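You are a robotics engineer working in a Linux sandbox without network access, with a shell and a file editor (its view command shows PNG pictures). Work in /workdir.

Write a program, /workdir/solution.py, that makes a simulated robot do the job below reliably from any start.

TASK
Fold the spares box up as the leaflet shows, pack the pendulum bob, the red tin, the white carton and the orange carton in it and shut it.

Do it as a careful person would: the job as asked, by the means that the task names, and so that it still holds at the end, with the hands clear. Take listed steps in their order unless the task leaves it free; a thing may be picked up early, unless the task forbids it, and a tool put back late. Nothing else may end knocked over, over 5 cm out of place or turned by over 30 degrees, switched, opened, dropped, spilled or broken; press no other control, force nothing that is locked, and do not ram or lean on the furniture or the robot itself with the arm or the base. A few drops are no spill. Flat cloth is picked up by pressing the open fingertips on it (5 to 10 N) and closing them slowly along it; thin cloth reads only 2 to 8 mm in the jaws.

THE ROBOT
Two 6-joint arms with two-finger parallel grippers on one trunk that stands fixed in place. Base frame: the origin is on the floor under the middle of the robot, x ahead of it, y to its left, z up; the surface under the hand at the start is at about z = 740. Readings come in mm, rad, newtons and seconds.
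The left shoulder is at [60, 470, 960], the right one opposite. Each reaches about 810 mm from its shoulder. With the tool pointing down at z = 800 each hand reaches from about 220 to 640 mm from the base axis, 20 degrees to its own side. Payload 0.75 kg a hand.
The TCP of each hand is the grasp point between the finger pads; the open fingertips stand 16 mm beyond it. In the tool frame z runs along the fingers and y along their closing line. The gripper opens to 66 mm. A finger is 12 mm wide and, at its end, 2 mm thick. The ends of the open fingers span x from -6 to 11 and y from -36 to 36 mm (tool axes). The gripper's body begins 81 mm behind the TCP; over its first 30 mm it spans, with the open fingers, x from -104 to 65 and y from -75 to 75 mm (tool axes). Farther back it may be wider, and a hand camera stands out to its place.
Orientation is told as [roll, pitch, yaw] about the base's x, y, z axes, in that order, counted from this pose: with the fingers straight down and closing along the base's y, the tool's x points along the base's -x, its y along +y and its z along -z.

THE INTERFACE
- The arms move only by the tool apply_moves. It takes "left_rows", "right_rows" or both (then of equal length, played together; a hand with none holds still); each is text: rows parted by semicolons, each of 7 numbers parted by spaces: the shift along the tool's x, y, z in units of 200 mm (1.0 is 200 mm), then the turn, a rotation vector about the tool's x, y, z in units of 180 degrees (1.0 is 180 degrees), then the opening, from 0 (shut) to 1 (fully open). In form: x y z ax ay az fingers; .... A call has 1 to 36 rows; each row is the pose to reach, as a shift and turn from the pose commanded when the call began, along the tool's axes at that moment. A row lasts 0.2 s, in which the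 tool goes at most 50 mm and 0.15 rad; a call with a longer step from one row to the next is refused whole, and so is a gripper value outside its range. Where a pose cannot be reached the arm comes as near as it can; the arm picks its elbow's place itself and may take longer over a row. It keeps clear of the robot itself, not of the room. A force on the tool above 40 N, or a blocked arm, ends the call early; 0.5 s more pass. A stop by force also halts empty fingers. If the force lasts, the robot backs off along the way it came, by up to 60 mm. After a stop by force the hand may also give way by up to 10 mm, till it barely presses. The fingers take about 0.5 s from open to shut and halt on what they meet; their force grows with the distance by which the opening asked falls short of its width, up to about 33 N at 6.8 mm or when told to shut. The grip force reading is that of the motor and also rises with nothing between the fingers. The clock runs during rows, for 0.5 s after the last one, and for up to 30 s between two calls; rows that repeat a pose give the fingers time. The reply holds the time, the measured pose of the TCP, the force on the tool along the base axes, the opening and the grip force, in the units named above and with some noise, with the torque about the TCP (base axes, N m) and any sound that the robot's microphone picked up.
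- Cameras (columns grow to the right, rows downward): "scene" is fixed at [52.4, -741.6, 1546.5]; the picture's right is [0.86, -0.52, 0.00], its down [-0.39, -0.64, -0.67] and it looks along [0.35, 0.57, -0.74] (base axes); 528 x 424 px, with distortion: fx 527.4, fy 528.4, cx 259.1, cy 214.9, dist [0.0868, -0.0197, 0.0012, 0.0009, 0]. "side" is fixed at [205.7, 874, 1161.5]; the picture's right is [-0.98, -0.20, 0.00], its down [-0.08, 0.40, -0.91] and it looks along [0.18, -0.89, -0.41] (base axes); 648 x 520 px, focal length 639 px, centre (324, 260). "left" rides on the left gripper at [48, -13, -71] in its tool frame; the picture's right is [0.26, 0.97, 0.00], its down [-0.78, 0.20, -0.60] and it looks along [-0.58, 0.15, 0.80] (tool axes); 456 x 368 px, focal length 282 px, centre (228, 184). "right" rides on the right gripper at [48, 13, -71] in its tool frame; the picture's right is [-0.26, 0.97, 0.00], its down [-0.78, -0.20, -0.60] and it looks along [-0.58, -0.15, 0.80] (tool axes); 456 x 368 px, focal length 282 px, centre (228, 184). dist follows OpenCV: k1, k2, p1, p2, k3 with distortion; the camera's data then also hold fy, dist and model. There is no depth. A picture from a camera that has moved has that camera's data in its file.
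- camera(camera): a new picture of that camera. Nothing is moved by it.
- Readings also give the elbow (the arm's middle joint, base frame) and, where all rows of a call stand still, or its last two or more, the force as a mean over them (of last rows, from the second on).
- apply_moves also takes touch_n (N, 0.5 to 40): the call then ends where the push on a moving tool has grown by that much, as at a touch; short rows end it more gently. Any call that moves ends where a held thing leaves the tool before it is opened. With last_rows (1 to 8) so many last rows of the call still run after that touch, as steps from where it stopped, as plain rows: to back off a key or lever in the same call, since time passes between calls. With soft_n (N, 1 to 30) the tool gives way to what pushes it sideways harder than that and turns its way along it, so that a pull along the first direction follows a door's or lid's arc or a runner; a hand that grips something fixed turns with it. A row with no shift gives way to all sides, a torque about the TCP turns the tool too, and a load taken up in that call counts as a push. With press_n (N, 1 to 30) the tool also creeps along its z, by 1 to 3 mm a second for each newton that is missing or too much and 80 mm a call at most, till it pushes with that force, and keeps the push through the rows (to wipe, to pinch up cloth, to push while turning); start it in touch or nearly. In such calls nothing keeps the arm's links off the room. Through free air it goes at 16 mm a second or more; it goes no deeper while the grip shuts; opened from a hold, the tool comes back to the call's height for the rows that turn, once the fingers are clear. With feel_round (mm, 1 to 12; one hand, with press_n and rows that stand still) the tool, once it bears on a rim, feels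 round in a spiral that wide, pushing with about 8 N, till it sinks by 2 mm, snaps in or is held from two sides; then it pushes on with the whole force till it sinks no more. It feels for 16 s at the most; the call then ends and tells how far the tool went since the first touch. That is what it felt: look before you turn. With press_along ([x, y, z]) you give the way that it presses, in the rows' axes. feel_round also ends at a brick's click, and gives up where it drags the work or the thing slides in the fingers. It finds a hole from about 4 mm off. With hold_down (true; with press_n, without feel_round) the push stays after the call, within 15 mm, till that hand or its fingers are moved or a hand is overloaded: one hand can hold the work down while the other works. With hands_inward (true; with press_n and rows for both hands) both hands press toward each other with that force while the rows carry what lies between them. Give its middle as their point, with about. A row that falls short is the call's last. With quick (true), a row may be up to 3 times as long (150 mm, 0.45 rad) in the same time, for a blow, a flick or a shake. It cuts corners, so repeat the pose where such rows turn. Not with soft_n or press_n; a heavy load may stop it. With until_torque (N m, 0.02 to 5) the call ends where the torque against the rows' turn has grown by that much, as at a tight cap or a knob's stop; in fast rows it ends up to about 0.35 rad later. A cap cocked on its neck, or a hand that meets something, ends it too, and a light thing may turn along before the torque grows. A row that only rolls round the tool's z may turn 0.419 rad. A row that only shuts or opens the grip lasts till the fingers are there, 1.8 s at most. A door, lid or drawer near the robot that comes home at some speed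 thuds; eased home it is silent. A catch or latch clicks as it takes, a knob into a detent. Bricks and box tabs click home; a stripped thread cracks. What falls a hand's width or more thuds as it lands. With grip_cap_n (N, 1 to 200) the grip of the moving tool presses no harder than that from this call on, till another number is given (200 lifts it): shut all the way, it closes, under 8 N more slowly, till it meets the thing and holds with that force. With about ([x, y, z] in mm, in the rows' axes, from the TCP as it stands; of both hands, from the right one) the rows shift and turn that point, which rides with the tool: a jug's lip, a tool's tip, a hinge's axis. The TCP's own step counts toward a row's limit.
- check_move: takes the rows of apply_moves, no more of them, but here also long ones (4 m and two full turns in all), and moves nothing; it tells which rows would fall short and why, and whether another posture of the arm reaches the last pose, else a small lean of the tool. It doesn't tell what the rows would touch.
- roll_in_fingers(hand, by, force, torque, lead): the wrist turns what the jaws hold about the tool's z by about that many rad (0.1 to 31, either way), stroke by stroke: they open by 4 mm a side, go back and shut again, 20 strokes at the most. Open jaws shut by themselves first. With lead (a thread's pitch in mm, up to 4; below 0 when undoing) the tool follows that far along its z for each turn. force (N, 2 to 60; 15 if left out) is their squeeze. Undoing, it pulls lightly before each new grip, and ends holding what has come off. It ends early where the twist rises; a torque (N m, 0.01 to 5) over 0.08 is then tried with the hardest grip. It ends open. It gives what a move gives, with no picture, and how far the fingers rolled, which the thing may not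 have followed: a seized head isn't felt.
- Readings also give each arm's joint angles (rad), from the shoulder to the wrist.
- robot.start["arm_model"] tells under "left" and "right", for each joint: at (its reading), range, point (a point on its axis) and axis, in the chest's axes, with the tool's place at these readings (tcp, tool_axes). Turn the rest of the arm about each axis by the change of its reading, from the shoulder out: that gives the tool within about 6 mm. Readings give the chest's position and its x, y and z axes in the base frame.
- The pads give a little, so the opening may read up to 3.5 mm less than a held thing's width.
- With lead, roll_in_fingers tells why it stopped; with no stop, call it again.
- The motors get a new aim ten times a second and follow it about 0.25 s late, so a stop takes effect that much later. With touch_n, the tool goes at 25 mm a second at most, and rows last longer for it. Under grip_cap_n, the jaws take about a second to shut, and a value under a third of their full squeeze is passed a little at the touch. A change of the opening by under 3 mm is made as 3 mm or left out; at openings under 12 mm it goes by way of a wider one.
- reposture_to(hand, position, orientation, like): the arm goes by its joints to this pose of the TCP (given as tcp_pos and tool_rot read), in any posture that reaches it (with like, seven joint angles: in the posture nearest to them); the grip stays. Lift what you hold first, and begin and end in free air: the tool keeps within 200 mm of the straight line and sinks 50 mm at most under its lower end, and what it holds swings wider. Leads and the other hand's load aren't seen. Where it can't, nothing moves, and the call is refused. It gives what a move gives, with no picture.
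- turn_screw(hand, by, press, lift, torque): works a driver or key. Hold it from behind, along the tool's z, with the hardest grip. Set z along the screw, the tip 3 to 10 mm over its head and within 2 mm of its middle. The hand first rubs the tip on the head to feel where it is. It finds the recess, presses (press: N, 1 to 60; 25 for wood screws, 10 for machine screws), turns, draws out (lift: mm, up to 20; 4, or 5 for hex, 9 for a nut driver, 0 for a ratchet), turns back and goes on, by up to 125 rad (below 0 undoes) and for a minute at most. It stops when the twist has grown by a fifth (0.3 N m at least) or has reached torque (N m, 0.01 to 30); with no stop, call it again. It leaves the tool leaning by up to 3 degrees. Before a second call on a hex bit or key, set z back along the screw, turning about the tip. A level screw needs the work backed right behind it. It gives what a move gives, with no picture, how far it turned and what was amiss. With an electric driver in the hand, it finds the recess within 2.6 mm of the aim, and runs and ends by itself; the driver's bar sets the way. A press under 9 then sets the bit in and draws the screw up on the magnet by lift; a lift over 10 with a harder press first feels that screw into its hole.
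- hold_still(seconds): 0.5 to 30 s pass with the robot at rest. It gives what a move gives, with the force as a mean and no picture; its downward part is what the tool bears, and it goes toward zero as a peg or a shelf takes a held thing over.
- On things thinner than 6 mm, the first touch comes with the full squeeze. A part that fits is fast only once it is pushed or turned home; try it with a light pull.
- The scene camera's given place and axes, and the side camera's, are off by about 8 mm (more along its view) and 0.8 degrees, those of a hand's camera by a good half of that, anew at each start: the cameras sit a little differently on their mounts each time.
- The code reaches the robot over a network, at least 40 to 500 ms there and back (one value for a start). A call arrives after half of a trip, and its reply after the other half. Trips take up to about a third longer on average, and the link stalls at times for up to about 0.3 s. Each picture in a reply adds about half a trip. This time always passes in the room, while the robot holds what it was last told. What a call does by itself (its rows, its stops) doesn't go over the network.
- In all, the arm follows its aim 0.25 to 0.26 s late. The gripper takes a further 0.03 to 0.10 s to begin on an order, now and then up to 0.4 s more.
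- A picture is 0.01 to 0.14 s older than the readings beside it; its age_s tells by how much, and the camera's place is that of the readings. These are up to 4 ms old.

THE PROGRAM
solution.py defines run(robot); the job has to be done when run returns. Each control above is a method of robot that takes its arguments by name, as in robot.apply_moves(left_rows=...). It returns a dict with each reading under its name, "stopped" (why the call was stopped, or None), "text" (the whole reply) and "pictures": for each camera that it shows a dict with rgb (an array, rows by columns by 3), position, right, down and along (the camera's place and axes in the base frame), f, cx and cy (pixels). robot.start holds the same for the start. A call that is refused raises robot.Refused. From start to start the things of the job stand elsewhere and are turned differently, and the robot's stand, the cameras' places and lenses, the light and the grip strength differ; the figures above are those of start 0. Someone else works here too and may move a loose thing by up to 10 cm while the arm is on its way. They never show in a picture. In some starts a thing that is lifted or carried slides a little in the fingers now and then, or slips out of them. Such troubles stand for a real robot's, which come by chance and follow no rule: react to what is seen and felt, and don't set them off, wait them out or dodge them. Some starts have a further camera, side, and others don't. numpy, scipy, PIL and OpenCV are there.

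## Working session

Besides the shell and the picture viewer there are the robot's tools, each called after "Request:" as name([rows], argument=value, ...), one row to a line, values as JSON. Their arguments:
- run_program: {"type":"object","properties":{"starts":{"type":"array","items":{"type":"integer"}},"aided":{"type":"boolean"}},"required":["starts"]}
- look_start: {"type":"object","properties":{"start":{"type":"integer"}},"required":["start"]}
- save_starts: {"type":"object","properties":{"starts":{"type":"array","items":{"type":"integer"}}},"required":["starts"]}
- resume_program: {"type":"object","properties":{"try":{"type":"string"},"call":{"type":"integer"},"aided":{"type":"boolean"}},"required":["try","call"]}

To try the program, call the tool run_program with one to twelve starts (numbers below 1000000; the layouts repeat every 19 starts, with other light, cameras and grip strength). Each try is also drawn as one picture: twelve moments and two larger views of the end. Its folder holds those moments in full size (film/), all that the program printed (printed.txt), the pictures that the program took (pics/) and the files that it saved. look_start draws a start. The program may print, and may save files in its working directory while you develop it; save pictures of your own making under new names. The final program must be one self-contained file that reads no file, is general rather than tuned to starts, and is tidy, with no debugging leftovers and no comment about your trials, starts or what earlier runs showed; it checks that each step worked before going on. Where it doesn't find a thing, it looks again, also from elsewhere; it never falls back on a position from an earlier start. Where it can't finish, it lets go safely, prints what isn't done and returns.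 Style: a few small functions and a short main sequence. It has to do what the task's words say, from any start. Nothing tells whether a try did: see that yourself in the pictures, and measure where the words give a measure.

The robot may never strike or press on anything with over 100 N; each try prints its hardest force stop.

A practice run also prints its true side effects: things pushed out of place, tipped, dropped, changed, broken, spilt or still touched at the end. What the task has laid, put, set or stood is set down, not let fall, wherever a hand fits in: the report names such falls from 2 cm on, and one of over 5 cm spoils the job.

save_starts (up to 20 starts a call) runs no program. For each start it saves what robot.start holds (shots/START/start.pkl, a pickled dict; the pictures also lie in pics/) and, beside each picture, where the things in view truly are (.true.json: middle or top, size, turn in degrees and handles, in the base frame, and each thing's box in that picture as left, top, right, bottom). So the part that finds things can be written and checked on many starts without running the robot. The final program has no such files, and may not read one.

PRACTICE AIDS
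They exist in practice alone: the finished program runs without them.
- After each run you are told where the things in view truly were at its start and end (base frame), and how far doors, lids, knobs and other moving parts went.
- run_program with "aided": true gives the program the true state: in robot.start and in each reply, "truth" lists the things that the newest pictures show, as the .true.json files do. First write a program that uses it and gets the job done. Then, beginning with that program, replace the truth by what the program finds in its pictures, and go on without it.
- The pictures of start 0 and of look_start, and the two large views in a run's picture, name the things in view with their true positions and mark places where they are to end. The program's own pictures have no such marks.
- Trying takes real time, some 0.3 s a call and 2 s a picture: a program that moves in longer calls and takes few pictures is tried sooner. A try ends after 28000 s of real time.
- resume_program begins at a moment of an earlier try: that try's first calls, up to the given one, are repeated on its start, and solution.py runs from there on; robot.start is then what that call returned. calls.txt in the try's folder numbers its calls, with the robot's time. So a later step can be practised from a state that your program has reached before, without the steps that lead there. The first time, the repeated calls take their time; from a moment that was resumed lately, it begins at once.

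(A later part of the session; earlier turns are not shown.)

Request:
run_program(starts=[44,46,47,48,51,52,53,55,58,59,68,73], aided=true)

```text
start 44: the program ran to its end; ended at 2054 s after 876 calls; force stops 0; side effects: none; picture: runs/099_start44/film.png
truly, at the start (base frame, mm): spares box middle [322.0, -224.0, 741.0], turned 173.0 degrees; pendulum bob middle [443.0, 155.0, 749.0], turned -95.0 degrees; spares box inside top [322.0, -226.0, 743.0], turned 173.0 degrees; red tin middle [434.0, 32.0, 749.0], turned 100.0 degrees; white carton middle [341.0, 229.0, 749.0], turned -121.0 degrees; orange carton middle [530.0, 36.0, 750.0], turned 83.0 degrees; spares box left side middle [432.0, -238.0, 741.0], turned to 0.0 degrees (shut 90.0, open 0.0); spares box front wall middle [336.0, -114.0, 741.0], turned to -0.0 degrees (shut 90.0, open 0.0); spares box left front ear middle [447.0, -127.0, 741.0], turned to -0.0 degrees (shut 90.0, open 0.0); spares box wall top middle [340.0, -86.0, 741.0], turned to -0.0 degrees (shut 90.0, open 0.0); spares box inner wall middle [344.0, -59.0, 741.0], turned to -0.0 degrees (shut 90.0, open 0.0); spares box back wall middle [307.0, -334.0, 741.0], turned to -0.0 degrees (shut 90.0, open 0.0); spares box right side middle [212.0, -209.0, 741.0], turned to -0.0 degrees (shut 90.0, open 0.0); spares box left back ear middle [418.0, -348.0, 741.0], turned to 0.0 degrees (shut 90.0, open 0.0); spares box right front ear middle [227.0, -98.0, 741.0], turned to -0.0 degrees (shut 90.0, open 0.0); pendulum spider middle [452.0, 280.0, 765.0], turned -92.0 degrees
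truly, at the end (base frame, mm): spares box middle [371.0, 33.0, 741.0], turned 179.0 degrees; pendulum bob middle [338.0, 68.0, 752.0], turned 180.0 degrees; spares box inside top [371.0, 31.0, 743.0], turned 179.0 degrees; red tin middle [404.0, 72.0, 752.0], turned 108.0 degrees; white carton middle [414.0, -2.0, 752.0], turned -91.0 degrees; orange carton middle [339.0, -9.0, 753.0], turned 89.0 degrees; yellow carton middle [310.0, -685.0, 750.0], turned -10.0 degrees; pendulum spider middle [452.0, 280.0, 765.0], turned -92.0 degrees; green carton middle [450.0, -690.0, 749.0], turned 7.0 degrees; hour two tile middle [510.0, 520.0, 745.0], turned -95.0 degrees; spares box wall top middle [372.0, 117.0, 791.0], turned to 85.9 degrees (shut 90.0, open 0.0); spares box right front ear middle [315.0, 118.0, 766.0], turned to 89.6 degrees (shut 90.0, open 0.0); spares box front wall middle [372.0, 120.0, 766.0], turned to 89.4 degrees (shut 90.0, open 0.0); spares box lid flap middle [372.0, 108.0, 774.0], turned to 88.0 degrees (shut 90.0, open 0.0); spares box inner wall middle [372.0, 113.0, 767.0], turned to 93.3 degrees (shut 90.0, open 0.0); hour one tile middle [510.0, 605.0, 745.0], turned -71.0 degrees
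truly, parts that move: spares box left side turns from 90 (shut) to 0 (open) degrees: 0 at the start, 0 to 139.8 on the way, 89.6 at the end; spares box front wall turns from 90 (shut) to 0 (open) degrees: -0 at the start, -0.4 to 90.6 on the way, 89.4 at the end; spares box left front ear turns from 90 (shut) to 0 (open) degrees: -0 at the start, -10.9 to 160.7 on the way, 89.6 at the end; spares box wall top turns from 90 (shut) to 0 (open) degrees: -0 at the start, -0.1 to 108.2 on the way, 85.9 at the end; spares box inner wall turns from 90 (shut) to 0 (open) degrees: -0 at the start, -0 to 109.4 on the way, 93.3 at the end; spares box back wall turns from 90 (shut) to 0 (open) degrees: -0 at the start, -0.3 to 90.6 on the way, 87.3 at the end; spares box right side turns from 90 (shut) to 0 (open) degrees: -0 at the start, -0 to 138.9 on the way, 89.6 at the end; spares box left back ear turns from 90 (shut) to 0 (open) degrees: 0 at the start, -10.9 to 153.1 on the way, 89.4 at the end

start 46: the program ran to its end; ended at 2103 s after 888 calls; force stops 0; side effects: none; picture: runs/099_start46/film.png
truly, at the start (base frame, mm): spares box middle [399.0, -339.0, 741.0], turned -151.0 degrees; pendulum bob middle [384.0, 22.0, 749.0], turned 1.0 degrees; spares box inside top [400.0, -340.0, 743.0], turned -151.0 degrees; red tin middle [521.0, 104.0, 749.0], turned -15.0 degrees; white carton middle [464.0, 318.0, 749.0], turned -97.0 degrees; orange carton middle [542.0, -63.0, 750.0], turned -20.0 degrees; spares box wall top middle [332.0, -217.0, 741.0], turned to -0.0 degrees (shut 90.0, open 0.0); spares box front wall middle [345.0, -241.0, 741.0], turned to -0.0 degrees (shut 90.0, open 0.0); spares box inner wall middle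 [319.0, -193.0, 741.0], turned to 0.0 degrees (shut 90.0, open 0.0); spares box left front ear middle [442.0, -187.0, 741.0], turned to -0.0 degrees (shut 90.0, open 0.0); spares box right front ear middle [247.0, -293.0, 741.0], turned to -0.0 degrees (shut 90.0, open 0.0); spares box left side middle [496.0, -286.0, 741.0], turned to 0.0 degrees (shut 90.0, open 0.0); spares box right side middle [301.0, -392.0, 741.0], turned to 0.0 degrees (shut 90.0, open 0.0); spares box back wall middle [452.0, -437.0, 741.0], turned to -0.0 degrees (shut 90.0, open 0.0); spares box left back ear middle [549.0, -383.0, 741.0], turned to 0.0 degrees (shut 90.0, open 0.0); spares box right back ear middle [354.0, -489.0, 741.0], turned to 0.0 degrees (shut 90.0, open 0.0)
truly, at the end (base frame, mm): spares box middle [361.0, 42.0, 741.0], turned -180.0 degrees; pendulum bob middle [327.0, 76.0, 752.0], turned -2.0 degrees; spares box inside top [361.0, 40.0, 743.0], turned -180.0 degrees; red tin middle [392.0, 85.0, 752.0], turned -9.0 degrees; white carton middle [402.0, 11.0, 752.0], turned -89.0 degrees; orange carton middle [328.0, -4.0, 753.0], turned -88.0 degrees; yellow carton middle [360.0, -735.0, 750.0], turned -10.0 degrees; pendulum spider middle [502.0, 230.0, 765.0], turned -92.0 degrees; spares box wall top middle [360.0, 125.0, 791.0], turned to 86.1 degrees (shut 90.0, open 0.0); hour two tile middle [560.0, 470.0, 745.0], turned -95.0 degrees; spares box front wall middle [360.0, 129.0, 766.0], turned to 89.4 degrees (shut 90.0, open 0.0); spares box right front ear middle [303.0, 125.0, 766.0], turned to 89.6 degrees (shut 90.0, open 0.0); spares box inner wall middle [360.0, 121.0, 767.0], turned to 93.0 degrees (shut 90.0, open 0.0); spares box lid flap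 middle [360.0, 117.0, 764.0], turned to 86.2 degrees (shut 90.0, open 0.0); spares box left front ear middle [417.0, 126.0, 766.0], turned to 89.6 degrees (shut 90.0, open 0.0); green carton middle [500.0, -740.0, 749.0], turned 7.0 degrees
truly, parts that move: spares box wall top turns from 90 (shut) to 0 (open) degrees: -0 at the start, -0.5 to 107 on the way, 86.1 at the end; spares box front wall turns from 90 (shut) to 0 (open) degrees: -0 at the start, -0.4 to 91.5 on the way, 89.4 at the end; spares box inner wall turns from 90 (shut) to 0 (open) degrees: 0 at the start, 0 to 108 on the way, 93 at the end; spares box left front ear turns from 90 (shut) to 0 (open) degrees: -0 at the start, -6.4 to 160.1 on the way, 89.6 at the end; spares box right front ear turns from 90 (shut) to 0 (open) degrees: -0 at the start, -14.2 to 152.2 on the way, 89.6 at the end; spares box left side turns from 90 (shut) to 0 (open) degrees: 0 at the start, 0 to 137.7 on the way, 89.6 at the end; spares box right side turns from 90 (shut) to 0 (open) degrees: 0 at the start, 0 to 141.4 on the way, 89.6 at the end; spares box back wall turns from 90 (shut) to 0 (open) degrees: -0 at the start, -0.2 to 90.6 on the way, 88.6 at the end

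start 47: the program ran to its end; ended at 2126 s after 842 calls; force stops 0; side effects: none; picture: runs/099_start47/film.png
truly, at the start (base frame, mm): spares box middle [470.0, -302.0, 741.0], turned 166.0 degrees; pendulum bob middle [610.0, -37.0, 749.0], turned 49.0 degrees; spares box inside top [470.0, -304.0, 743.0], turned 166.0 degrees; red tin middle [394.0, -55.0, 749.0], turned -34.0 degrees; white carton middle [310.0, 267.0, 749.0], turned 104.0 degrees; orange carton middle [503.0, 55.0, 750.0], turned 85.0 degrees; spares box right side middle [362.0, -276.0, 741.0], turned to 0.0 degrees (shut 90.0, open 0.0); spares box right front ear middle [389.0, -167.0, 741.0], turned to -0.0 degrees (shut 90.0, open 0.0); spares box right back ear middle [336.0, -384.0, 741.0], turned to 0.0 degrees (shut 90.0, open 0.0); spares box front wall middle [496.0, -194.0, 741.0], turned to -0.0 degrees (shut 90.0, open 0.0); spares box wall top middle [503.0, -167.0, 741.0], turned to -0.0 degrees (shut 90.0, open 0.0); spares box back wall middle [444.0, -411.0, 741.0], turned to -0.0 degrees (shut 90.0, open 0.0); spares box inner wall middle [509.0, -140.0, 741.0], turned to 0.0 degrees (shut 90.0, open 0.0); spares box left side middle [578.0, -329.0, 741.0], turned to 0.0 degrees (shut 90.0, open 0.0); spares box left front ear middle [604.0, -219.0, 741.0], turned to -0.0 degrees (shut 90.0, open 0.0); spares box right lid wing middle [320.0, -493.0, 741.0], turned to 0.0 degrees (shut 90.0, open 0.0)
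truly, at the end (base frame, mm): spares box middle [366.0, 45.0, 741.0], turned -178.0 degrees; pendulum bob middle [330.0, 81.0, 752.0], turned 5.0 degrees; spares box inside top [366.0, 44.0, 743.0], turned -178.0 degrees; red tin middle [400.0, 87.0, 752.0], turned -23.0 degrees; white carton middle [405.0, 12.0, 752.0], turned 92.0 degrees; orange carton middle [335.0, 1.0, 753.0], turned 92.0 degrees; yellow carton middle [360.0, -735.0, 750.0], turned -10.0 degrees; pendulum spider middle [502.0, 230.0, 765.0], turned -92.0 degrees; spares box wall top middle [363.0, 129.0, 791.0], turned to 87.9 degrees (shut 90.0, open 0.0); hour two tile middle [560.0, 470.0, 745.0], turned -95.0 degrees; spares box front wall middle [363.0, 132.0, 766.0], turned to 89.4 degrees (shut 90.0, open 0.0); spares box right front ear middle [306.0, 127.0, 766.0], turned to 89.6 degrees (shut 90.0, open 0.0); spares box inner wall middle [363.0, 125.0, 767.0], turned to 91.3 degrees (shut 90.0, open 0.0); spares box lid flap middle [363.0, 121.0, 764.0], turned to 85.2 degrees (shut 90.0, open 0.0); spares box left front ear middle [420.0, 131.0, 766.0], turned to 89.6 degrees (shut 90.0, open 0.0); green carton middle [500.0, -740.0, 749.0], turned 7.0 degrees
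truly, parts that move: spares box right side turns from 90 (shut) to 0 (open) degrees: 0 at the start, 0 to 136.2 on the way, 89.6 at the end; spares box right front ear turns from 90 (shut) to 0 (open) degrees: -0 at the start, -3.4 to 151.9 on the way, 89.6 at the end; spares box right back ear turns from 90 (shut) to 0 (open) degrees: 0 at the start, -3.4 to 151.8 on the way, 89.4 at the end; spares box front wall turns from 90 (shut) to 0 (open) degrees: -0 at the start, -0.4 to 90.6 on the way, 89.4 at the end; spares box wall top turns from 90 (shut) to 0 (open) degrees: -0 at the start, -0 to 110 on the way, 87.9 at the end; spares box back wall turns from 90 (shut) to 0 (open) degrees: -0 at the start, -0.1 to 90.5 on the way, 87.5 at the end; spares box inner wall turns from 90 (shut) to 0 (open) degrees: 0 at the start, 0 to 107.7 on the way, 91.3 at the end; spares box left side turns from 90 (shut) to 0 (open) degrees: 0 at the start, 0 to 139.5 on the way, 89.6 at the end

start 48: the program ran to its end; ended at 1640 s after 715 calls; force stops 0; side effects: none; picture: runs/099_start48/film.png
truly, at the start (base frame, mm): spares box middle [401.0, -394.0, 741.0], turned 145.0 degrees; pendulum bob middle [571.0, -166.0, 749.0], turned 122.0 degrees; spares box inside top [400.0, -395.0, 743.0], turned 145.0 degrees; red tin middle [492.0, -25.0, 749.0], turned 122.0 degrees; white carton middle [353.0, 233.0, 749.0], turned 93.0 degrees; orange carton middle [323.0, 72.0, 750.0], turned -86.0 degrees; spares box right side middle [311.0, -330.0, 741.0], turned to 0.0 degrees (shut 90.0, open 0.0); spares box front wall middle [466.0, -303.0, 741.0], turned to -0.0 degrees (shut 90.0, open 0.0); spares box left side middle [492.0,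 -458.0, 741.0], turned to 0.0 degrees (shut 90.0, open 0.0); spares box back wall middle [337.0, -485.0, 741.0], turned to -0.0 degrees (shut 90.0, open 0.0); spares box wall top middle [482.0, -280.0, 741.0], turned to -0.0 degrees (shut 90.0, open 0.0); spares box right front ear middle [376.0, -238.0, 741.0], turned to -0.0 degrees (shut 90.0, open 0.0); spares box right back ear middle [247.0, -420.0, 741.0], turned to 0.0 degrees (shut 90.0, open 0.0); spares box left front ear middle [557.0, -366.0, 741.0], turned to -0.0 degrees (shut 90.0, open 0.0); spares box inner wall middle [498.0, -258.0, 741.0], turned to -0.0 degrees (shut 90.0, open 0.0); spares box left back ear middle [428.0, -548.0, 741.0], turned to 0.0 degrees (shut 90.0, open 0.0)
truly, at the end (base frame, mm): spares box middle [369.0, -11.0, 741.0], turned 178.0 degrees; pendulum bob middle [332.0, 493.0, 749.0], turned -144.0 degrees; spares box inside top [369.0, -12.0, 743.0], turned 178.0 degrees; red tin middle [388.0, 315.0, 749.0], turned 170.0 degrees; white carton middle [309.0, 272.0, 749.0], turned 94.0 degrees; orange carton middle [309.0, 390.0, 750.0], turned -33.0 degrees; spares box wall top middle [372.0, 73.0, 791.0], turned to 87.9 degrees (shut 90.0, open 0.0); spares box right front ear middle [315.0, 75.0, 766.0], turned to 89.6 degrees (shut 90.0, open 0.0); spares box right side middle [283.0, -8.0, 766.0], turned to 89.1 degrees (shut 90.0, open 0.0); spares box inner wall middle [372.0, 69.0, 767.0], turned to 91.3 degrees (shut 90.0, open 0.0); spares box front wall middle [373.0, 76.0, 766.0], turned to 89.4 degrees (shut 90.0, open 0.0); spares box left front ear middle [430.0, 71.0, 766.0], turned to 89.6 degrees (shut 90.0, open 0.0); spares box right back ear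 middle [306.0, -97.0, 766.0], turned to 77.9 degrees (shut 90.0, open 0.0); spares box left side middle [456.0, -14.0, 766.0], turned to 89.1 degrees (shut 90.0, open 0.0); spares box left back ear middle [426.0, -101.0, 766.0], turned to 80.3 degrees (shut 90.0, open 0.0); spares box back wall middle [366.0, -122.0, 742.0], turned to 0.0 degrees (shut 90.0, open 0.0)
truly, parts that move: spares box right side turns from 90 (shut) to 0 (open) degrees: 0 at the start, 0 to 138.6 on the way, 89.1 at the end; spares box front wall turns from 90 (shut) to 0 (open) degrees: -0 at the start, -0.2 to 90.9 on the way, 89.4 at the end; spares box left side turns from 90 (shut) to 0 (open) degrees: 0 at the start, 0 to 141 on the way, 89.1 at the end; spares box back wall turns from 90 (shut) to 0 (open) degrees: -0 at the start, -0.3 to 0.4 on the way, 0 at the end; spares box wall top turns from 90 (shut) to 0 (open) degrees: -0 at the start, -0.1 to 107.5 on the way, 87.9 at the end; spares box right front ear turns from 90 (shut) to 0 (open) degrees: -0 at the start, -8.4 to 152.2 on the way, 89.6 at the end; spares box right back ear turns from 90 (shut) to 0 (open) degrees: 0 at the start, -8.4 to 153.1 on the way, 77.9 at the end; spares box left front ear turns from 90 (shut) to 0 (open) degrees: -0 at the start, -13.5 to 154 on the way, 89.6 at the end

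start 51: the program ran to its end; ended at 2243 s after 857 calls; force stops 0; side effects: none; picture: runs/099_start51/film.png
truly, at the start (base frame, mm): spares box middle [408.0, -295.0, 741.0], turned 168.0 degrees; pendulum bob middle [353.0, 120.0, 749.0], turned 5.0 degrees; spares box inside top [408.0, -296.0, 743.0], turned 168.0 degrees; red tin middle [379.0, 40.0, 749.0], turned 81.0 degrees; white carton middle [325.0, 394.0, 749.0], turned 11.0 degrees; orange carton middle [609.0, 70.0, 750.0], turned 153.0 degrees; spares box right front ear middle [323.0, -162.0, 741.0], turned to -0.0 degrees (shut 90.0, open 0.0); spares box right side middle [300.0, -272.0, 741.0], turned to 0.0 degrees (shut 90.0, open 0.0); spares box front wall middle [431.0, -186.0, 741.0], turned to -0.0 degrees (shut 90.0, open 0.0); spares box wall top middle [437.0, -159.0, 741.0], turned to -0.0 degrees (shut 90.0, open 0.0); spares box inner wall middle [443.0, -132.0, 741.0], turned to 0.0 degrees (shut 90.0, open 0.0); spares box right back ear middle [277.0, -380.0, 741.0], turned to 0.0 degrees (shut 90.0, open 0.0); spares box back wall middle [385.0, -404.0, 741.0], turned to -0.0 degrees (shut 90.0, open 0.0); spares box left front ear middle [540.0, -208.0, 741.0], turned to -0.0 degrees (shut 90.0, open 0.0); spares box left side middle [517.0, -318.0, 741.0], turned to 0.0 degrees (shut 90.0, open 0.0); spares box left back ear middle [494.0, -426.0, 741.0], turned to 0.0 degrees (shut 90.0, open 0.0)
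truly, at the end (base frame, mm): spares box middle [372.0, 53.0, 741.0], turned -178.0 degrees; pendulum bob middle [336.0, 87.0, 752.0], turned 2.0 degrees; spares box inside top [372.0, 51.0, 743.0], turned -178.0 degrees; red tin middle [405.0, 93.0, 752.0], turned 96.0 degrees; white carton middle [412.0, 22.0, 752.0], turned -88.0 degrees; orange carton middle [341.0, 6.0, 753.0], turned 92.0 degrees; yellow carton middle [310.0, -685.0, 750.0], turned -10.0 degrees; pendulum spider middle [452.0, 280.0, 765.0], turned -92.0 degrees; green carton middle [450.0, -690.0, 749.0], turned 7.0 degrees; hour two tile middle [510.0, 520.0, 745.0], turned -95.0 degrees; spares box wall top middle [369.0, 136.0, 791.0], turned to 89.6 degrees (shut 90.0, open 0.0); spares box front wall middle [369.0, 140.0, 766.0], turned to 89.4 degrees (shut 90.0, open 0.0); spares box right front ear middle [311.0, 134.0, 766.0], turned to 89.6 degrees (shut 90.0, open 0.0); spares box inner wall middle [369.0, 132.0, 766.0], turned to 89.5 degrees (shut 90.0, open 0.0); spares box lid flap middle [369.0, 128.0, 769.0], turned to 86.8 degrees (shut 90.0, open 0.0); spares box left front ear middle [426.0, 138.0, 766.0], turned to 89.6 degrees (shut 90.0, open 0.0)
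truly, parts that move: spares box right front ear turns from 90 (shut) to 0 (open) degrees: -0 at the start, -3.9 to 152.5 on the way, 89.6 at the end; spares box right side turns from 90 (shut) to 0 (open) degrees: 0 at the start, 0 to 136.4 on the way, 89.5 at the end; spares box front wall turns from 90 (shut) to 0 (open) degrees: -0 at the start, -0.5 to 90.9 on the way, 89.4 at the end; spares box wall top turns from 90 (shut) to 0 (open) degrees: -0 at the start, -0 to 109.1 on the way, 89.6 at the end; spares box inner wall turns from 90 (shut) to 0 (open) degrees: 0 at the start, 0 to 107.4 on the way, 89.5 at the end; spares box right back ear turns from 90 (shut) to 0 (open) degrees: 0 at the start, -3.9 to 152.7 on the way, 89.4 at the end; spares box back wall turns from 90 (shut) to 0 (open) degrees: -0 at the start, -0.5 to 90.6 on the way, 87.4 at the end; spares box left front ear turns from 90 (shut) to 0 (open) degrees: -0 at the start, -10.1 to 159.7 on the way, 89.6 at the end

start 52: the program ran to its end; ended at 1961 s after 826 calls; force stops 1, the hardest at 40 N; side effects: none; picture: runs/099_start52/film.png
truly, at the start (base frame, mm): spares box middle [365.0, -130.0, 741.0], turned 171.0 degrees; pendulum bob middle [343.0, 99.0, 749.0], turned -134.0 degrees; spares box inside top [365.0, -131.0, 743.0], turned 171.0 degrees; red tin middle [439.0, 160.0, 749.0], turned 12.0 degrees; white carton middle [322.0, 244.0, 749.0], turned 73.0 degrees; orange carton middle [583.0, -30.0, 750.0], turned -1.0 degrees; spares box right side middle [255.0, -112.0, 741.0], turned to 0.0 degrees (shut 90.0, open 0.0); spares box front wall middle [382.0, -20.0, 741.0], turned to -0.0 degrees (shut 90.0, open 0.0); spares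 box back wall middle [348.0, -240.0, 741.0], turned to -0.0 degrees (shut 90.0, open 0.0); spares box right front ear middle [273.0, -1.0, 741.0], turned to -0.0 degrees (shut 90.0, open 0.0); spares box wall top middle [387.0, 8.0, 741.0], turned to -0.0 degrees (shut 90.0, open 0.0); spares box left side middle [475.0, -147.0, 741.0], turned to 0.0 degrees (shut 90.0, open 0.0); spares box right back ear middle [238.0, -222.0, 741.0], turned to 0.0 degrees (shut 90.0, open 0.0); spares box inner wall middle [391.0, 35.0, 741.0], turned to 0.0 degrees (shut 90.0, open 0.0); spares box left front ear middle [492.0, -36.0, 741.0], turned to -0.0 degrees (shut 90.0, open 0.0); spares box left back ear middle [458.0, -256.0, 741.0], turned to 0.0 degrees (shut 90.0, open 0.0)
truly, at the end (base frame, mm): spares box middle [382.0, 35.0, 741.0], turned -179.0 degrees; pendulum bob middle [348.0, 69.0, 752.0], turned -176.0 degrees; spares box inside top [382.0, 33.0, 743.0], turned -179.0 degrees; red tin middle [416.0, 76.0, 752.0], turned 17.0 degrees; white carton middle [422.0, -6.0, 752.0], turned 90.0 degrees; orange carton middle [348.0, -9.0, 753.0], turned -89.0 degrees; yellow carton middle [310.0, -635.0, 750.0], turned -10.0 degrees; pendulum spider middle [452.0, 330.0, 765.0], turned -92.0 degrees; green carton middle [450.0, -640.0, 749.0], turned 7.0 degrees; spares box wall top middle [381.0, 119.0, 791.0], turned to 89.6 degrees (shut 90.0, open 0.0); hour two tile middle [510.0, 570.0, 745.0], turned -95.0 degrees; spares box right front ear middle [324.0, 118.0, 766.0], turned to 89.6 degrees (shut 90.0, open 0.0); spares box front wall middle [381.0, 122.0, 766.0], turned to 89.4 degrees (shut 90.0, open 0.0); spares box lid flap middle [381.0, 110.0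, 774.0], turned to 88.0 degrees (shut 90.0, open 0.0); spares box inner wall middle [381.0, 115.0, 766.0], turned to 89.6 degrees (shut 90.0, open 0.0); spares box left front ear middle [438.0, 119.0, 766.0], turned to 89.6 degrees (shut 90.0, open 0.0)
truly, parts that move: spares box right side turns from 90 (shut) to 0 (open) degrees: 0 at the start, 0 to 137.2 on the way, 89.6 at the end; spares box front wall turns from 90 (shut) to 0 (open) degrees: -0 at the start, -0.2 to 90.8 on the way, 89.4 at the end; spares box back wall turns from 90 (shut) to 0 (open) degrees: -0 at the start, -0.2 to 90.6 on the way, 87.3 at the end; spares box right front ear turns from 90 (shut) to 0 (open) degrees: -0 at the start, -5.4 to 150.9 on the way, 89.6 at the end; spares box wall top turns from 90 (shut) to 0 (open) degrees: -0 at the start, -0 to 106.8 on the way, 89.6 at the end; spares box left side turns from 90 (shut) to 0 (open) degrees: 0 at the start, 0 to 140 on the way, 89.6 at the end; spares box right back ear turns from 90 (shut) to 0 (open) degrees: 0 at the start, -5.4 to 149.4 on the way, 89.4 at the end; spares box inner wall turns from 90 (shut) to 0 (open) degrees: 0 at the start, 0 to 106.5 on the way, 89.6 at the end

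start 53: the program ran to its end; ended at 1976 s after 836 calls; force stops 0; side effects: none; picture: runs/099_start53/film.png
truly, at the start (base frame, mm): spares box middle [400.0, -251.0, 741.0], turned 154.0 degrees; pendulum bob middle [328.0, 55.0, 749.0], turned 37.0 degrees; spares box inside top [399.0, -252.0, 743.0], turned 154.0 degrees; red tin middle [497.0, 5.0, 749.0], turned 179.0 degrees; white carton middle [328.0, 278.0, 749.0], turned 124.0 degrees; orange carton middle [600.0, 106.0, 750.0], turned 144.0 degrees; spares box right front ear middle [348.0, -101.0, 741.0], turned to -0.0 degrees (shut 90.0, open 0.0); spares box right side middle [300.0, -203.0, 741.0], turned to 0.0 degrees (shut 90.0, open 0.0); spares box front wall middle [448.0, -150.0, 741.0], turned to -0.0 degrees (shut 90.0, open 0.0); spares box wall top middle [460.0, -125.0, 741.0], turned to -0.0 degrees (shut 90.0, open 0.0); spares box inner wall middle [472.0, -100.0, 741.0], turned to 0.0 degrees (shut 90.0, open 0.0); pendulum spider middle [452.0, 280.0, 765.0], turned -92.0 degrees; spares box right back ear middle [252.0, -303.0, 741.0], turned to 0.0 degrees (shut 90.0, open 0.0); spares box back wall middle [352.0, -351.0, 741.0], turned to -0.0 degrees (shut 90.0, open 0.0); spares box left front ear middle [548.0, -197.0, 741.0], turned to -0.0 degrees (shut 90.0, open 0.0); spares box left side middle [500.0, -299.0, 741.0], turned to 0.0 degrees (shut 90.0, open 0.0)
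truly, at the end (base frame, mm): spares box middle [372.0, 40.0, 741.0], turned -178.0 degrees; pendulum bob middle [340.0, 72.0, 752.0], turned -1.0 degrees; spares box inside top [372.0, 38.0, 743.0], turned -178.0 degrees; red tin middle [405.0, 86.0, 752.0], turned -173.0 degrees; white carton middle [416.0, 10.0, 752.0], turned 92.0 degrees; orange carton middle [339.0, -2.0, 753.0], turned 93.0 degrees; yellow carton middle [310.0, -685.0, 750.0], turned -10.0 degrees; pendulum spider middle [452.0, 280.0, 765.0], turned -92.0 degrees; green carton middle [450.0, -690.0, 749.0], turned 7.0 degrees; hour two tile middle [510.0, 520.0, 745.0], turned -95.0 degrees; spares box wall top middle [369.0, 124.0, 791.0], turned to 89.5 degrees (shut 90.0, open 0.0); spares box front wall middle [369.0, 127.0, 766.0], turned to 89.4 degrees (shut 90.0, open 0.0); spares box right front ear middle [312.0, 122.0, 766.0], turned to 89.6 degrees (shut 90.0, open 0.0); spares box lid flap middle [370.0, 115.0, 775.0], turned to 88.4 degrees (shut 90.0, open 0.0); spares box inner wall middle [370.0, 120.0, 766.0], turned to 89.6 degrees (shut 90.0, open 0.0); spares box left front ear middle [427.0, 125.0, 766.0], turned to 89.6 degrees (shut 90.0, open 0.0)
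truly, parts that move: spares box right front ear turns from 90 (shut) to 0 (open) degrees: -0 at the start, -19.8 to 152.1 on the way, 89.6 at the end; spares box right side turns from 90 (shut) to 0 (open) degrees: 0 at the start, 0 to 143.2 on the way, 89.6 at the end; spares box front wall turns from 90 (shut) to 0 (open) degrees: -0 at the start, -0.2 to 90.7 on the way, 89.4 at the end; spares box wall top turns from 90 (shut) to 0 (open) degrees: -0 at the start, -0.4 to 111.6 on the way, 89.5 at the end; spares box inner wall turns from 90 (shut) to 0 (open) degrees: 0 at the start, 0 to 108.5 on the way, 89.6 at the end; spares box right back ear turns from 90 (shut) to 0 (open) degrees: 0 at the start, -19.8 to 153.1 on the way, 89.4 at the end; spares box back wall turns from 90 (shut) to 0 (open) degrees: -0 at the start, -0.3 to 90.6 on the way, 87.3 at the end; spares box left front ear turns from 90 (shut) to 0 (open) degrees: -0 at the start, -7.9 to 153.4 on the way, 89.6 at the end

start 55: the program ran to its end; ended at 1731 s after 727 calls; force stops 0; side effects: none; picture: runs/099_start55/film.png
truly, at the start (base frame, mm): spares box middle [430.0, -334.0, 741.0], turned 155.0 degrees; pendulum bob middle [635.0, -130.0, 749.0], turned 53.0 degrees; spares box inside top [429.0, -335.0, 743.0], turned 155.0 degrees; red tin middle [258.0, -2.0, 749.0], turned -86.0 degrees; white carton middle [299.0, 211.0, 749.0], turned 12.0 degrees; orange carton middle [521.0, 52.0, 750.0], turned 124.0 degrees; spares box right side middle [329.0, -288.0, 741.0], turned to 0.0 degrees (shut 90.0, open 0.0); spares box back wall middle [383.0, -435.0, 741.0], turned to -0.0 degrees (shut 90.0, open 0.0); spares box front wall middle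 [476.0, -233.0, 741.0], turned to -0.0 degrees (shut 90.0, open 0.0); spares box left side middle [531.0, -380.0, 741.0], turned to 0.0 degrees (shut 90.0, open 0.0); spares box wall top middle [488.0, -207.0, 741.0], turned to -0.0 degrees (shut 90.0, open 0.0); spares box right back ear middle [283.0, -388.0, 741.0], turned to 0.0 degrees (shut 90.0, open 0.0); spares box right front ear middle [376.0, -185.0, 741.0], turned to -0.0 degrees (shut 90.0, open 0.0); spares box left back ear middle [484.0, -481.0, 741.0], turned to 0.0 degrees (shut 90.0, open 0.0); spares box left front ear middle [577.0, -278.0, 741.0], turned to -0.0 degrees (shut 90.0, open 0.0); spares box inner wall middle [499.0, -183.0, 741.0], turned to 0.0 degrees (shut 90.0, open 0.0)
truly, at the end (base frame, mm): spares box middle [363.0, -11.0, 741.0], turned 180.0 degrees; pendulum bob middle [399.0, 388.0, 749.0], turned 146.0 degrees; spares box inside top [363.0, -12.0, 743.0], turned 180.0 degrees; red tin middle [295.0, 412.0, 749.0], turned -33.0 degrees; white carton middle [299.0, 313.0, 749.0], turned 26.0 degrees; orange carton middle [403.0, 276.0, 750.0], turned 137.0 degrees; spares box wall top middle [363.0, 73.0, 791.0], turned to 83.4 degrees (shut 90.0, open 0.0); spares box right front ear middle [305.0, 73.0, 767.0], turned to 89.6 degrees (shut 90.0, open 0.0); spares box right side middle [276.0, -11.0, 766.0], turned to 88.9 degrees (shut 90.0, open 0.0); spares box inner wall middle [363.0, 69.0, 767.0], turned to 95.7 degrees (shut 90.0, open 0.0); spares box front wall middle [363.0, 76.0, 766.0], turned to 89.4 degrees (shut 90.0, open 0.0); spares box left front ear middle [420.0, 73.0, 767.0], turned to 89.6 degrees (shut 90.0, open 0.0); spares box right back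 ear middle [302.0, -101.0, 766.0], turned to 74.8 degrees (shut 90.0, open 0.0); spares box left side middle [450.0, -11.0, 766.0], turned to 88.9 degrees (shut 90.0, open 0.0); spares box left back ear middle [423.0, -99.0, 766.0], turned to 78.3 degrees (shut 90.0, open 0.0); spares box back wall middle [363.0, -122.0, 742.0], turned to 0.1 degrees (shut 90.0, open 0.0)
truly, parts that move: spares box right side turns from 90 (shut) to 0 (open) degrees: 0 at the start, 0 to 137.9 on the way, 88.9 at the end; spares box back wall turns from 90 (shut) to 0 (open) degrees: -0 at the start, -0.2 to 0.2 on the way, 0.1 at the end; spares box front wall turns from 90 (shut) to 0 (open) degrees: -0 at the start, -0.2 to 90.8 on the way, 89.4 at the end; spares box left side turns from 90 (shut) to 0 (open) degrees: 0 at the start, 0 to 139 on the way, 88.9 at the end; spares box wall top turns from 90 (shut) to 0 (open) degrees: -0 at the start, -0.4 to 98.1 on the way, 83.4 at the end; spares box right back ear turns from 90 (shut) to 0 (open) degrees: 0 at the start, -6.8 to 151.7 on the way, 74.8 at the end; spares box right front ear turns from 90 (shut) to 0 (open) degrees: -0 at the start, -6.8 to 149.8 on the way, 89.6 at the end; spares box left back ear turns from 90 (shut) to 0 (open) degrees: 0 at the start, -9.3 to 153.9 on the way, 78.3 at the end

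start 58: the program ran to its end; ended at 1338 s after 600 calls; force stops 0; side effects: none; picture: runs/099_start58/film.png
truly, at the start (base frame, mm): spares box middle [284.0, -177.0, 741.0], turned 170.0 degrees; pendulum bob middle [260.0, 118.0, 749.0], turned 139.0 degrees; spares box inside top [284.0, -179.0, 743.0], turned 170.0 degrees; red tin middle [515.0, 25.0, 749.0], turned 68.0 degrees; white carton middle [407.0, 439.0, 749.0], turned -94.0 degrees; orange carton middle [442.0, 173.0, 750.0], turned 11.0 degrees; spares box front wall middle [303.0, -68.0, 741.0], turned to -0.0 degrees (shut 90.0, open 0.0); spares box wall top middle [308.0, -40.0, 741.0], turned to -0.0 degrees (shut 90.0, open 0.0); spares box left front ear middle [413.0, -86.0, 741.0], turned to -0.0 degrees (shut 90.0, open 0.0); spares box left side middle [393.0, -197.0, 741.0], turned to 0.0 degrees (shut 90.0, open 0.0); spares box inner wall middle [313.0, -13.0, 741.0], turned to -0.0 degrees (shut 90.0, open 0.0); spares box right front ear middle [194.0, -47.0, 741.0], turned to -0.0 degrees (shut 90.0, open 0.0); spares box right side middle [174.0, -158.0, 741.0], turned to 0.0 degrees (shut 90.0, open 0.0); spares box back wall middle [264.0, -287.0, 741.0], turned to -0.0 degrees (shut 90.0, open 0.0); spares box left back ear middle [374.0, -306.0, 741.0], turned to 0.0 degrees (shut 90.0, open 0.0); spares box right back ear middle [155.0, -267.0, 741.0], turned to 0.0 degrees (shut 90.0, open 0.0)
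truly, at the end (base frame, mm): spares box middle [365.0, -51.0, 741.0], turned -179.0 degrees; pendulum bob middle [308.0, 304.0, 749.0], turned 167.0 degrees; spares box inside top [365.0, -53.0, 743.0], turned -179.0 degrees; red tin middle [312.0, 531.0, 749.0], turned 100.0 degrees; white carton middle [407.0, 439.0, 749.0], turned -94.0 degrees; orange carton middle [311.0, 413.0, 750.0], turned 36.0 degrees; spares box lid flap middle [368.0, -315.0, 890.0], turned to -2.9 degrees (shut 90.0, open 0.0); spares box right lid wing middle [266.0, -244.0, 824.0], turned to 0.2 degrees (shut 90.0, open 0.0); spares box lid middle [367.0, -240.0, 822.0], turned to 12.0 degrees (shut 90.0, open 0.0); spares box left lid wing middle [450.0, -228.0, 838.0], turned to 87.2 degrees (shut 90.0, open 0.0); pendulum spider middle [402.0, 330.0, 765.0], turned -92.0 degrees; spares box right back ear middle [306.0, -139.0, 766.0], turned to 83.3 degrees (shut 90.0, open 0.0); spares box back wall middle [366.0, -159.0, 754.0], turned to 30.8 degrees (shut 90.0, open 0.0); spares box left back ear middle [426.0, -137.0, 766.0], turned to 83.3 degrees (shut 90.0, open 0.0); hour two tile middle [460.0, 570.0, 745.0], turned -95.0 degrees; gilt bezel ring middle [570.0, 395.0, 748.0], turned -90.0 degrees
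truly, parts that move: spares box front wall turns from 90 (shut) to 0 (open) degrees: -0 at the start, -0.4 to 90.6 on the way, 89.4 at the end; spares box wall top turns from 90 (shut) to 0 (open) degrees: -0 at the start, -0.1 to 107.6 on the way, 85.7 at the end; spares box left front ear turns from 90 (shut) to 0 (open) degrees: -0 at the start, -8.9 to 155.2 on the way, 89.6 at the end; spares box left side turns from 90 (shut) to 0 (open) degrees: 0 at the start, 0 to 138.8 on the way, 89 at the end; spares box inner wall turns from 90 (shut) to 0 (open) degrees: -0 at the start, -0 to 107.7 on the way, 93.4 at the end; spares box right front ear turns from 90 (shut) to 0 (open) degrees: -0 at the start, -8.7 to 151.3 on the way, 89.6 at the end; spares box right side turns from 90 (shut) to 0 (open) degrees: 0 at the start, 0 to 138.7 on the way, 89 at the end; spares box back wall turns from 90 (shut) to 0 (open) degrees: -0 at the start, -0.2 to 89.6 on the way, 30.8 at the end

start 59: the program ran to its end; ended at 2588 s after 947 calls; force stops 0; side effects: none; picture: runs/099_start59/film.png
truly, at the start (base frame, mm): spares box middle [366.0, -196.0, 741.0], turned 145.0 degrees; pendulum bob middle [309.0, 168.0, 749.0], turned -81.0 degrees; spares box inside top [365.0, -198.0, 743.0], turned 145.0 degrees; red tin middle [414.0, 107.0, 749.0], turned -20.0 degrees; white carton middle [368.0, 372.0, 749.0], turned 79.0 degrees; orange carton middle [664.0, 173.0, 750.0], turned -105.0 degrees; spares box right side middle [275.0, -133.0, 741.0], turned to 0.0 degrees (shut 90.0, open 0.0); spares box right front ear middle [339.0, -41.0, 741.0], turned to -0.0 degrees (shut 90.0, open 0.0); spares box front wall middle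 [429.0, -105.0, 741.0], turned to -0.0 degrees (shut 90.0, open 0.0); spares box wall top middle [445.0, -82.0, 741.0], turned to -0.0 degrees (shut 90.0, open 0.0); spares box inner wall middle [461.0, -59.0, 741.0], turned to -0.0 degrees (shut 90.0, open 0.0); spares box right back ear middle [212.0, -224.0, 741.0], turned to 0.0 degrees (shut 90.0, open 0.0); spares box back wall middle [303.0, -288.0, 741.0], turned to -0.0 degrees (shut 90.0, open 0.0); spares box left side middle [457.0, -260.0, 741.0], turned to 0.0 degrees (shut 90.0, open 0.0); spares box left front ear middle [521.0, -167.0, 741.0], turned to -0.0 degrees (shut 90.0, open 0.0); spares box left back ear middle [394.0, -351.0, 741.0], turned to 0.0 degrees (shut 90.0, open 0.0)
truly, at the end (base frame, mm): spares box middle [363.0, 58.0, 741.0], turned -177.0 degrees; pendulum bob middle [327.0, 89.0, 752.0], turned -179.0 degrees; spares box inside top [363.0, 57.0, 743.0], turned -177.0 degrees; red tin middle [394.0, 96.0, 752.0], turned -14.0 degrees; white carton middle [407.0, 26.0, 752.0], turned 93.0 degrees; orange carton middle [334.0, 12.0, 753.0], turned -87.0 degrees; yellow carton middle [310.0, -585.0, 750.0], turned -10.0 degrees; pendulum spider middle [452.0, 380.0, 765.0], turned -92.0 degrees; green carton middle [450.0, -590.0, 749.0], turned 7.0 degrees; spares box wall top middle [358.0, 142.0, 790.0], turned to 90.6 degrees (shut 90.0, open 0.0); spares box front wall middle [358.0, 145.0, 766.0], turned to 89.4 degrees (shut 90.0, open 0.0); spares box right front ear middle [301.0, 138.0, 766.0], turned to 89.6 degrees (shut 90.0, open 0.0); spares box inner wall middle [358.0, 138.0, 766.0], turned to 88.5 degrees (shut 90.0, open 0.0); spares box lid flap middle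 [358.0, 134.0, 764.0], turned to 86.4 degrees (shut 90.0, open 0.0); spares box left front ear middle [415.0, 145.0, 766.0], turned to 89.6 degrees (shut 90.0, open 0.0); hour two tile middle [510.0, 620.0, 745.0], turned -95.0 degrees
truly, parts that move: spares box right side turns from 90 (shut) to 0 (open) degrees: 0 at the start, 0 to 139.6 on the way, 89.5 at the end; spares box right front ear turns from 90 (shut) to 0 (open) degrees: -0 at the start, -10.4 to 153.8 on the way, 89.6 at the end; spares box front wall turns from 90 (shut) to 0 (open) degrees: -0 at the start, -0.5 to 90.6 on the way, 89.4 at the end; spares box wall top turns from 90 (shut) to 0 (open) degrees: -0 at the start, -0 to 109.3 on the way, 90.6 at the end; spares box inner wall turns from 90 (shut) to 0 (open) degrees: -0 at the start, -0 to 108.7 on the way, 88.5 at the end; spares box right back ear turns from 90 (shut) to 0 (open) degrees: 0 at the start, -10.4 to 152.1 on the way, 89.7 at the end; spares box back wall turns from 90 (shut) to 0 (open) degrees: -0 at the start, -0.3 to 90.5 on the way, 88.8 at the end; spares box left side turns from 90 (shut) to 0 (open) degrees: 0 at the start, 0 to 142.4 on the way, 89.5 at the end

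start 68: the program ran to its end; ended at 2149 s after 927 calls; force stops 2, the hardest at 40 N; side effects: none; picture: runs/099_start68/film.png
truly, at the start (base frame, mm): spares box middle [325.0, -242.0, 741.0], turned -178.0 degrees; pendulum bob middle [333.0, 78.0, 749.0], turned 158.0 degrees; spares box inside top [325.0, -244.0, 743.0], turned -178.0 degrees; red tin middle [331.0, 164.0, 749.0], turned -80.0 degrees; white carton middle [322.0, 282.0, 749.0], turned 166.0 degrees; orange carton middle [532.0, -14.0, 750.0], turned 48.0 degrees; spares box left front ear middle [433.0, -126.0, 741.0], turned to -0.0 degrees (shut 90.0, open 0.0); spares box front wall middle [322.0, -131.0, 741.0], turned to -0.0 degrees (shut 90.0, open 0.0); spares box wall top middle [321.0, -103.0, 741.0], turned to -0.0 degrees (shut 90.0, open 0.0); spares box left side middle [436.0, -239.0, 741.0], turned to 0.0 degrees (shut 90.0, open 0.0); spares box inner wall middle [320.0, -76.0, 741.0], turned to 0.0 degrees (shut 90.0, open 0.0); spares box right front ear middle [211.0, -133.0, 741.0], turned to -0.0 degrees (shut 90.0, open 0.0); spares box right side middle [214.0, -246.0, 741.0], turned to 0.0 degrees (shut 90.0, open 0.0); pendulum spider middle [402.0, 330.0, 765.0], turned -92.0 degrees; spares box left back ear middle [440.0, -350.0, 741.0], turned to 0.0 degrees (shut 90.0, open 0.0); spares box back wall middle [329.0, -354.0, 741.0], turned to -0.0 degrees (shut 90.0, open 0.0)
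truly, at the end (base frame, mm): spares box middle [380.0, 28.0, 741.0], turned 178.0 degrees; pendulum bob middle [348.0, 66.0, 752.0], turned 177.0 degrees; spares box inside top [380.0, 27.0, 743.0], turned 178.0 degrees; red tin middle [420.0, 66.0, 752.0], turned -67.0 degrees; white carton middle [422.0, -4.0, 752.0], turned 88.0 degrees; orange carton middle [347.0, -18.0, 753.0], turned 88.0 degrees; pendulum spider middle [402.0, 330.0, 765.0], turned -92.0 degrees; yellow carton middle [260.0, -635.0, 750.0], turned -10.0 degrees; green carton middle [400.0, -640.0, 749.0], turned 7.0 degrees; hour two tile middle [460.0, 570.0, 745.0], turned -95.0 degrees; gilt bezel ring middle [570.0, 395.0, 748.0], turned -90.0 degrees; spares box wall top middle [384.0, 112.0, 791.0], turned to 90.0 degrees (shut 90.0, open 0.0); spares box front wall middle [384.0, 115.0, 766.0], turned to 89.4 degrees (shut 90.0, open 0.0); spares box inner wall middle [384.0, 108.0, 766.0], turned to 89.2 degrees (shut 90.0, open 0.0); spares box lid flap middle [383.0, 104.0, 764.0], turned to 86.3 degrees (shut 90.0, open 0.0); hour nine tile middle [545.0, 570.0, 745.0], turned -76.0 degrees
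truly, parts that move: spares box left front ear turns from 90 (shut) to 0 (open) degrees: -0 at the start, -14.5 to 160.8 on the way, 89.6 at the end; spares box front wall turns from 90 (shut) to 0 (open) degrees: -0 at the start, -0.2 to 90.6 on the way, 89.4 at the end; spares box wall top turns from 90 (shut) to 0 (open) degrees: -0 at the start, -0.1 to 110.4 on the way, 90 at the end; spares box left side turns from 90 (shut) to 0 (open) degrees: 0 at the start, 0 to 141.5 on the way, 89.6 at the end; spares box inner wall turns from 90 (shut) to 0 (open) degrees: 0 at the start, 0 to 106 on the way, 89.2 at the end; spares box right front ear turns from 90 (shut) to 0 (open) degrees: -0 at the start, -13.3 to 151.4 on the way, 89.6 at the end; spares box right side turns from 90 (shut) to 0 (open) degrees: 0 at the start, 0 to 140.9 on the way, 89.6 at the end; spares box left back ear turns from 90 (shut) to 0 (open) degrees: 0 at the start, -14.5 to 155.2 on the way, 89.5 at the end

start 73: the program ran to its end; ended at 2031 s after 797 calls; force stops 0; side effects: none; picture: runs/099_start73/film.png
truly, at the start (base frame, mm): spares box middle [394.0, -163.0, 741.0], turned -168.0 degrees; pendulum bob middle [548.0, 117.0, 749.0], turned 132.0 degrees; spares box inside top [394.0, -164.0, 743.0], turned -168.0 degrees; red tin middle [449.0, 138.0, 749.0], turned -91.0 degrees; white carton middle [246.0, 304.0, 749.0], turned 67.0 degrees; orange carton middle [352.0, 101.0, 750.0], turned 75.0 degrees; pendulum spider middle [402.0, 330.0, 765.0], turned -92.0 degrees; spares box right front ear middle [262.0, -75.0, 741.0], turned to -0.0 degrees (shut 90.0, open 0.0); spares box front wall middle [371.0, -54.0, 741.0], turned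 to -0.0 degrees (shut 90.0, open 0.0); spares box wall top middle [365.0, -26.0, 741.0], turned to -0.0 degrees (shut 90.0, open 0.0); spares box inner wall middle [360.0, 0.0, 741.0], turned to 0.0 degrees (shut 90.0, open 0.0); spares box right side middle [285.0, -186.0, 741.0], turned to 0.0 degrees (shut 90.0, open 0.0); spares box left front ear middle [480.0, -30.0, 741.0], turned to -0.0 degrees (shut 90.0, open 0.0); spares box right back ear middle [308.0, -294.0, 741.0], turned to 0.0 degrees (shut 90.0, open 0.0); spares box left side middle [503.0, -140.0, 741.0], turned to 0.0 degrees (shut 90.0, open 0.0); gilt bezel ring middle [570.0, 395.0, 748.0], turned -90.0 degrees
truly, at the end (base frame, mm): spares box middle [359.0, 54.0, 741.0], turned -180.0 degrees; pendulum bob middle [327.0, 84.0, 752.0], turned -4.0 degrees; spares box inside top [359.0, 52.0, 743.0], turned -180.0 degrees; red tin middle [391.0, 93.0, 752.0], turned -84.0 degrees; white carton middle [399.0, 22.0, 752.0], turned 90.0 degrees; orange carton middle [326.0, 14.0, 753.0], turned 91.0 degrees; pendulum spider middle [402.0, 330.0, 765.0], turned -92.0 degrees; yellow carton middle [260.0, -635.0, 750.0], turned -10.0 degrees; green carton middle [400.0, -640.0, 749.0], turned 7.0 degrees; spares box wall top middle [359.0, 137.0, 791.0], turned to 89.8 degrees (shut 90.0, open 0.0); spares box right front ear middle [301.0, 137.0, 766.0], turned to 89.6 degrees (shut 90.0, open 0.0); spares box front wall middle [359.0, 140.0, 766.0], turned to 89.4 degrees (shut 90.0, open 0.0); gilt bezel ring middle [570.0, 395.0, 748.0], turned -90.0 degrees; spares box inner wall middle [359.0, 133.0, 766.0], turned to 89.3 degrees (shut 90.0, open 0.0); spares box lid flap middle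 [359.0, 129.0, 764.0], turned to 85.7 degrees (shut 90.0, open 0.0); spares box left front ear middle [416.0, 137.0, 766.0], turned to 89.6 degrees (shut 90.0, open 0.0)
truly, parts that move: spares box right front ear turns from 90 (shut) to 0 (open) degrees: -0 at the start, -8.5 to 153.6 on the way, 89.6 at the end; spares box front wall turns from 90 (shut) to 0 (open) degrees: -0 at the start, -0.4 to 90.7 on the way, 89.4 at the end; spares box wall top turns from 90 (shut) to 0 (open) degrees: -0 at the start, -0.4 to 108.9 on the way, 89.8 at the end; spares box inner wall turns from 90 (shut) to 0 (open) degrees: 0 at the start, 0 to 106.8 on the way, 89.3 at the end; spares box right side turns from 90 (shut) to 0 (open) degrees: 0 at the start, 0 to 138.6 on the way, 89.6 at the end; spares box left front ear turns from 90 (shut) to 0 (open) degrees: -0 at the start, -12 to 154.5 on the way, 89.6 at the end; spares box right back ear turns from 90 (shut) to 0 (open) degrees: 0 at the start, -8.4 to 154 on the way, 89.5 at the end; spares box left side turns from 90 (shut) to 0 (open) degrees: 0 at the start, 0 to 140.3 on the way, 89.6 at the end
```

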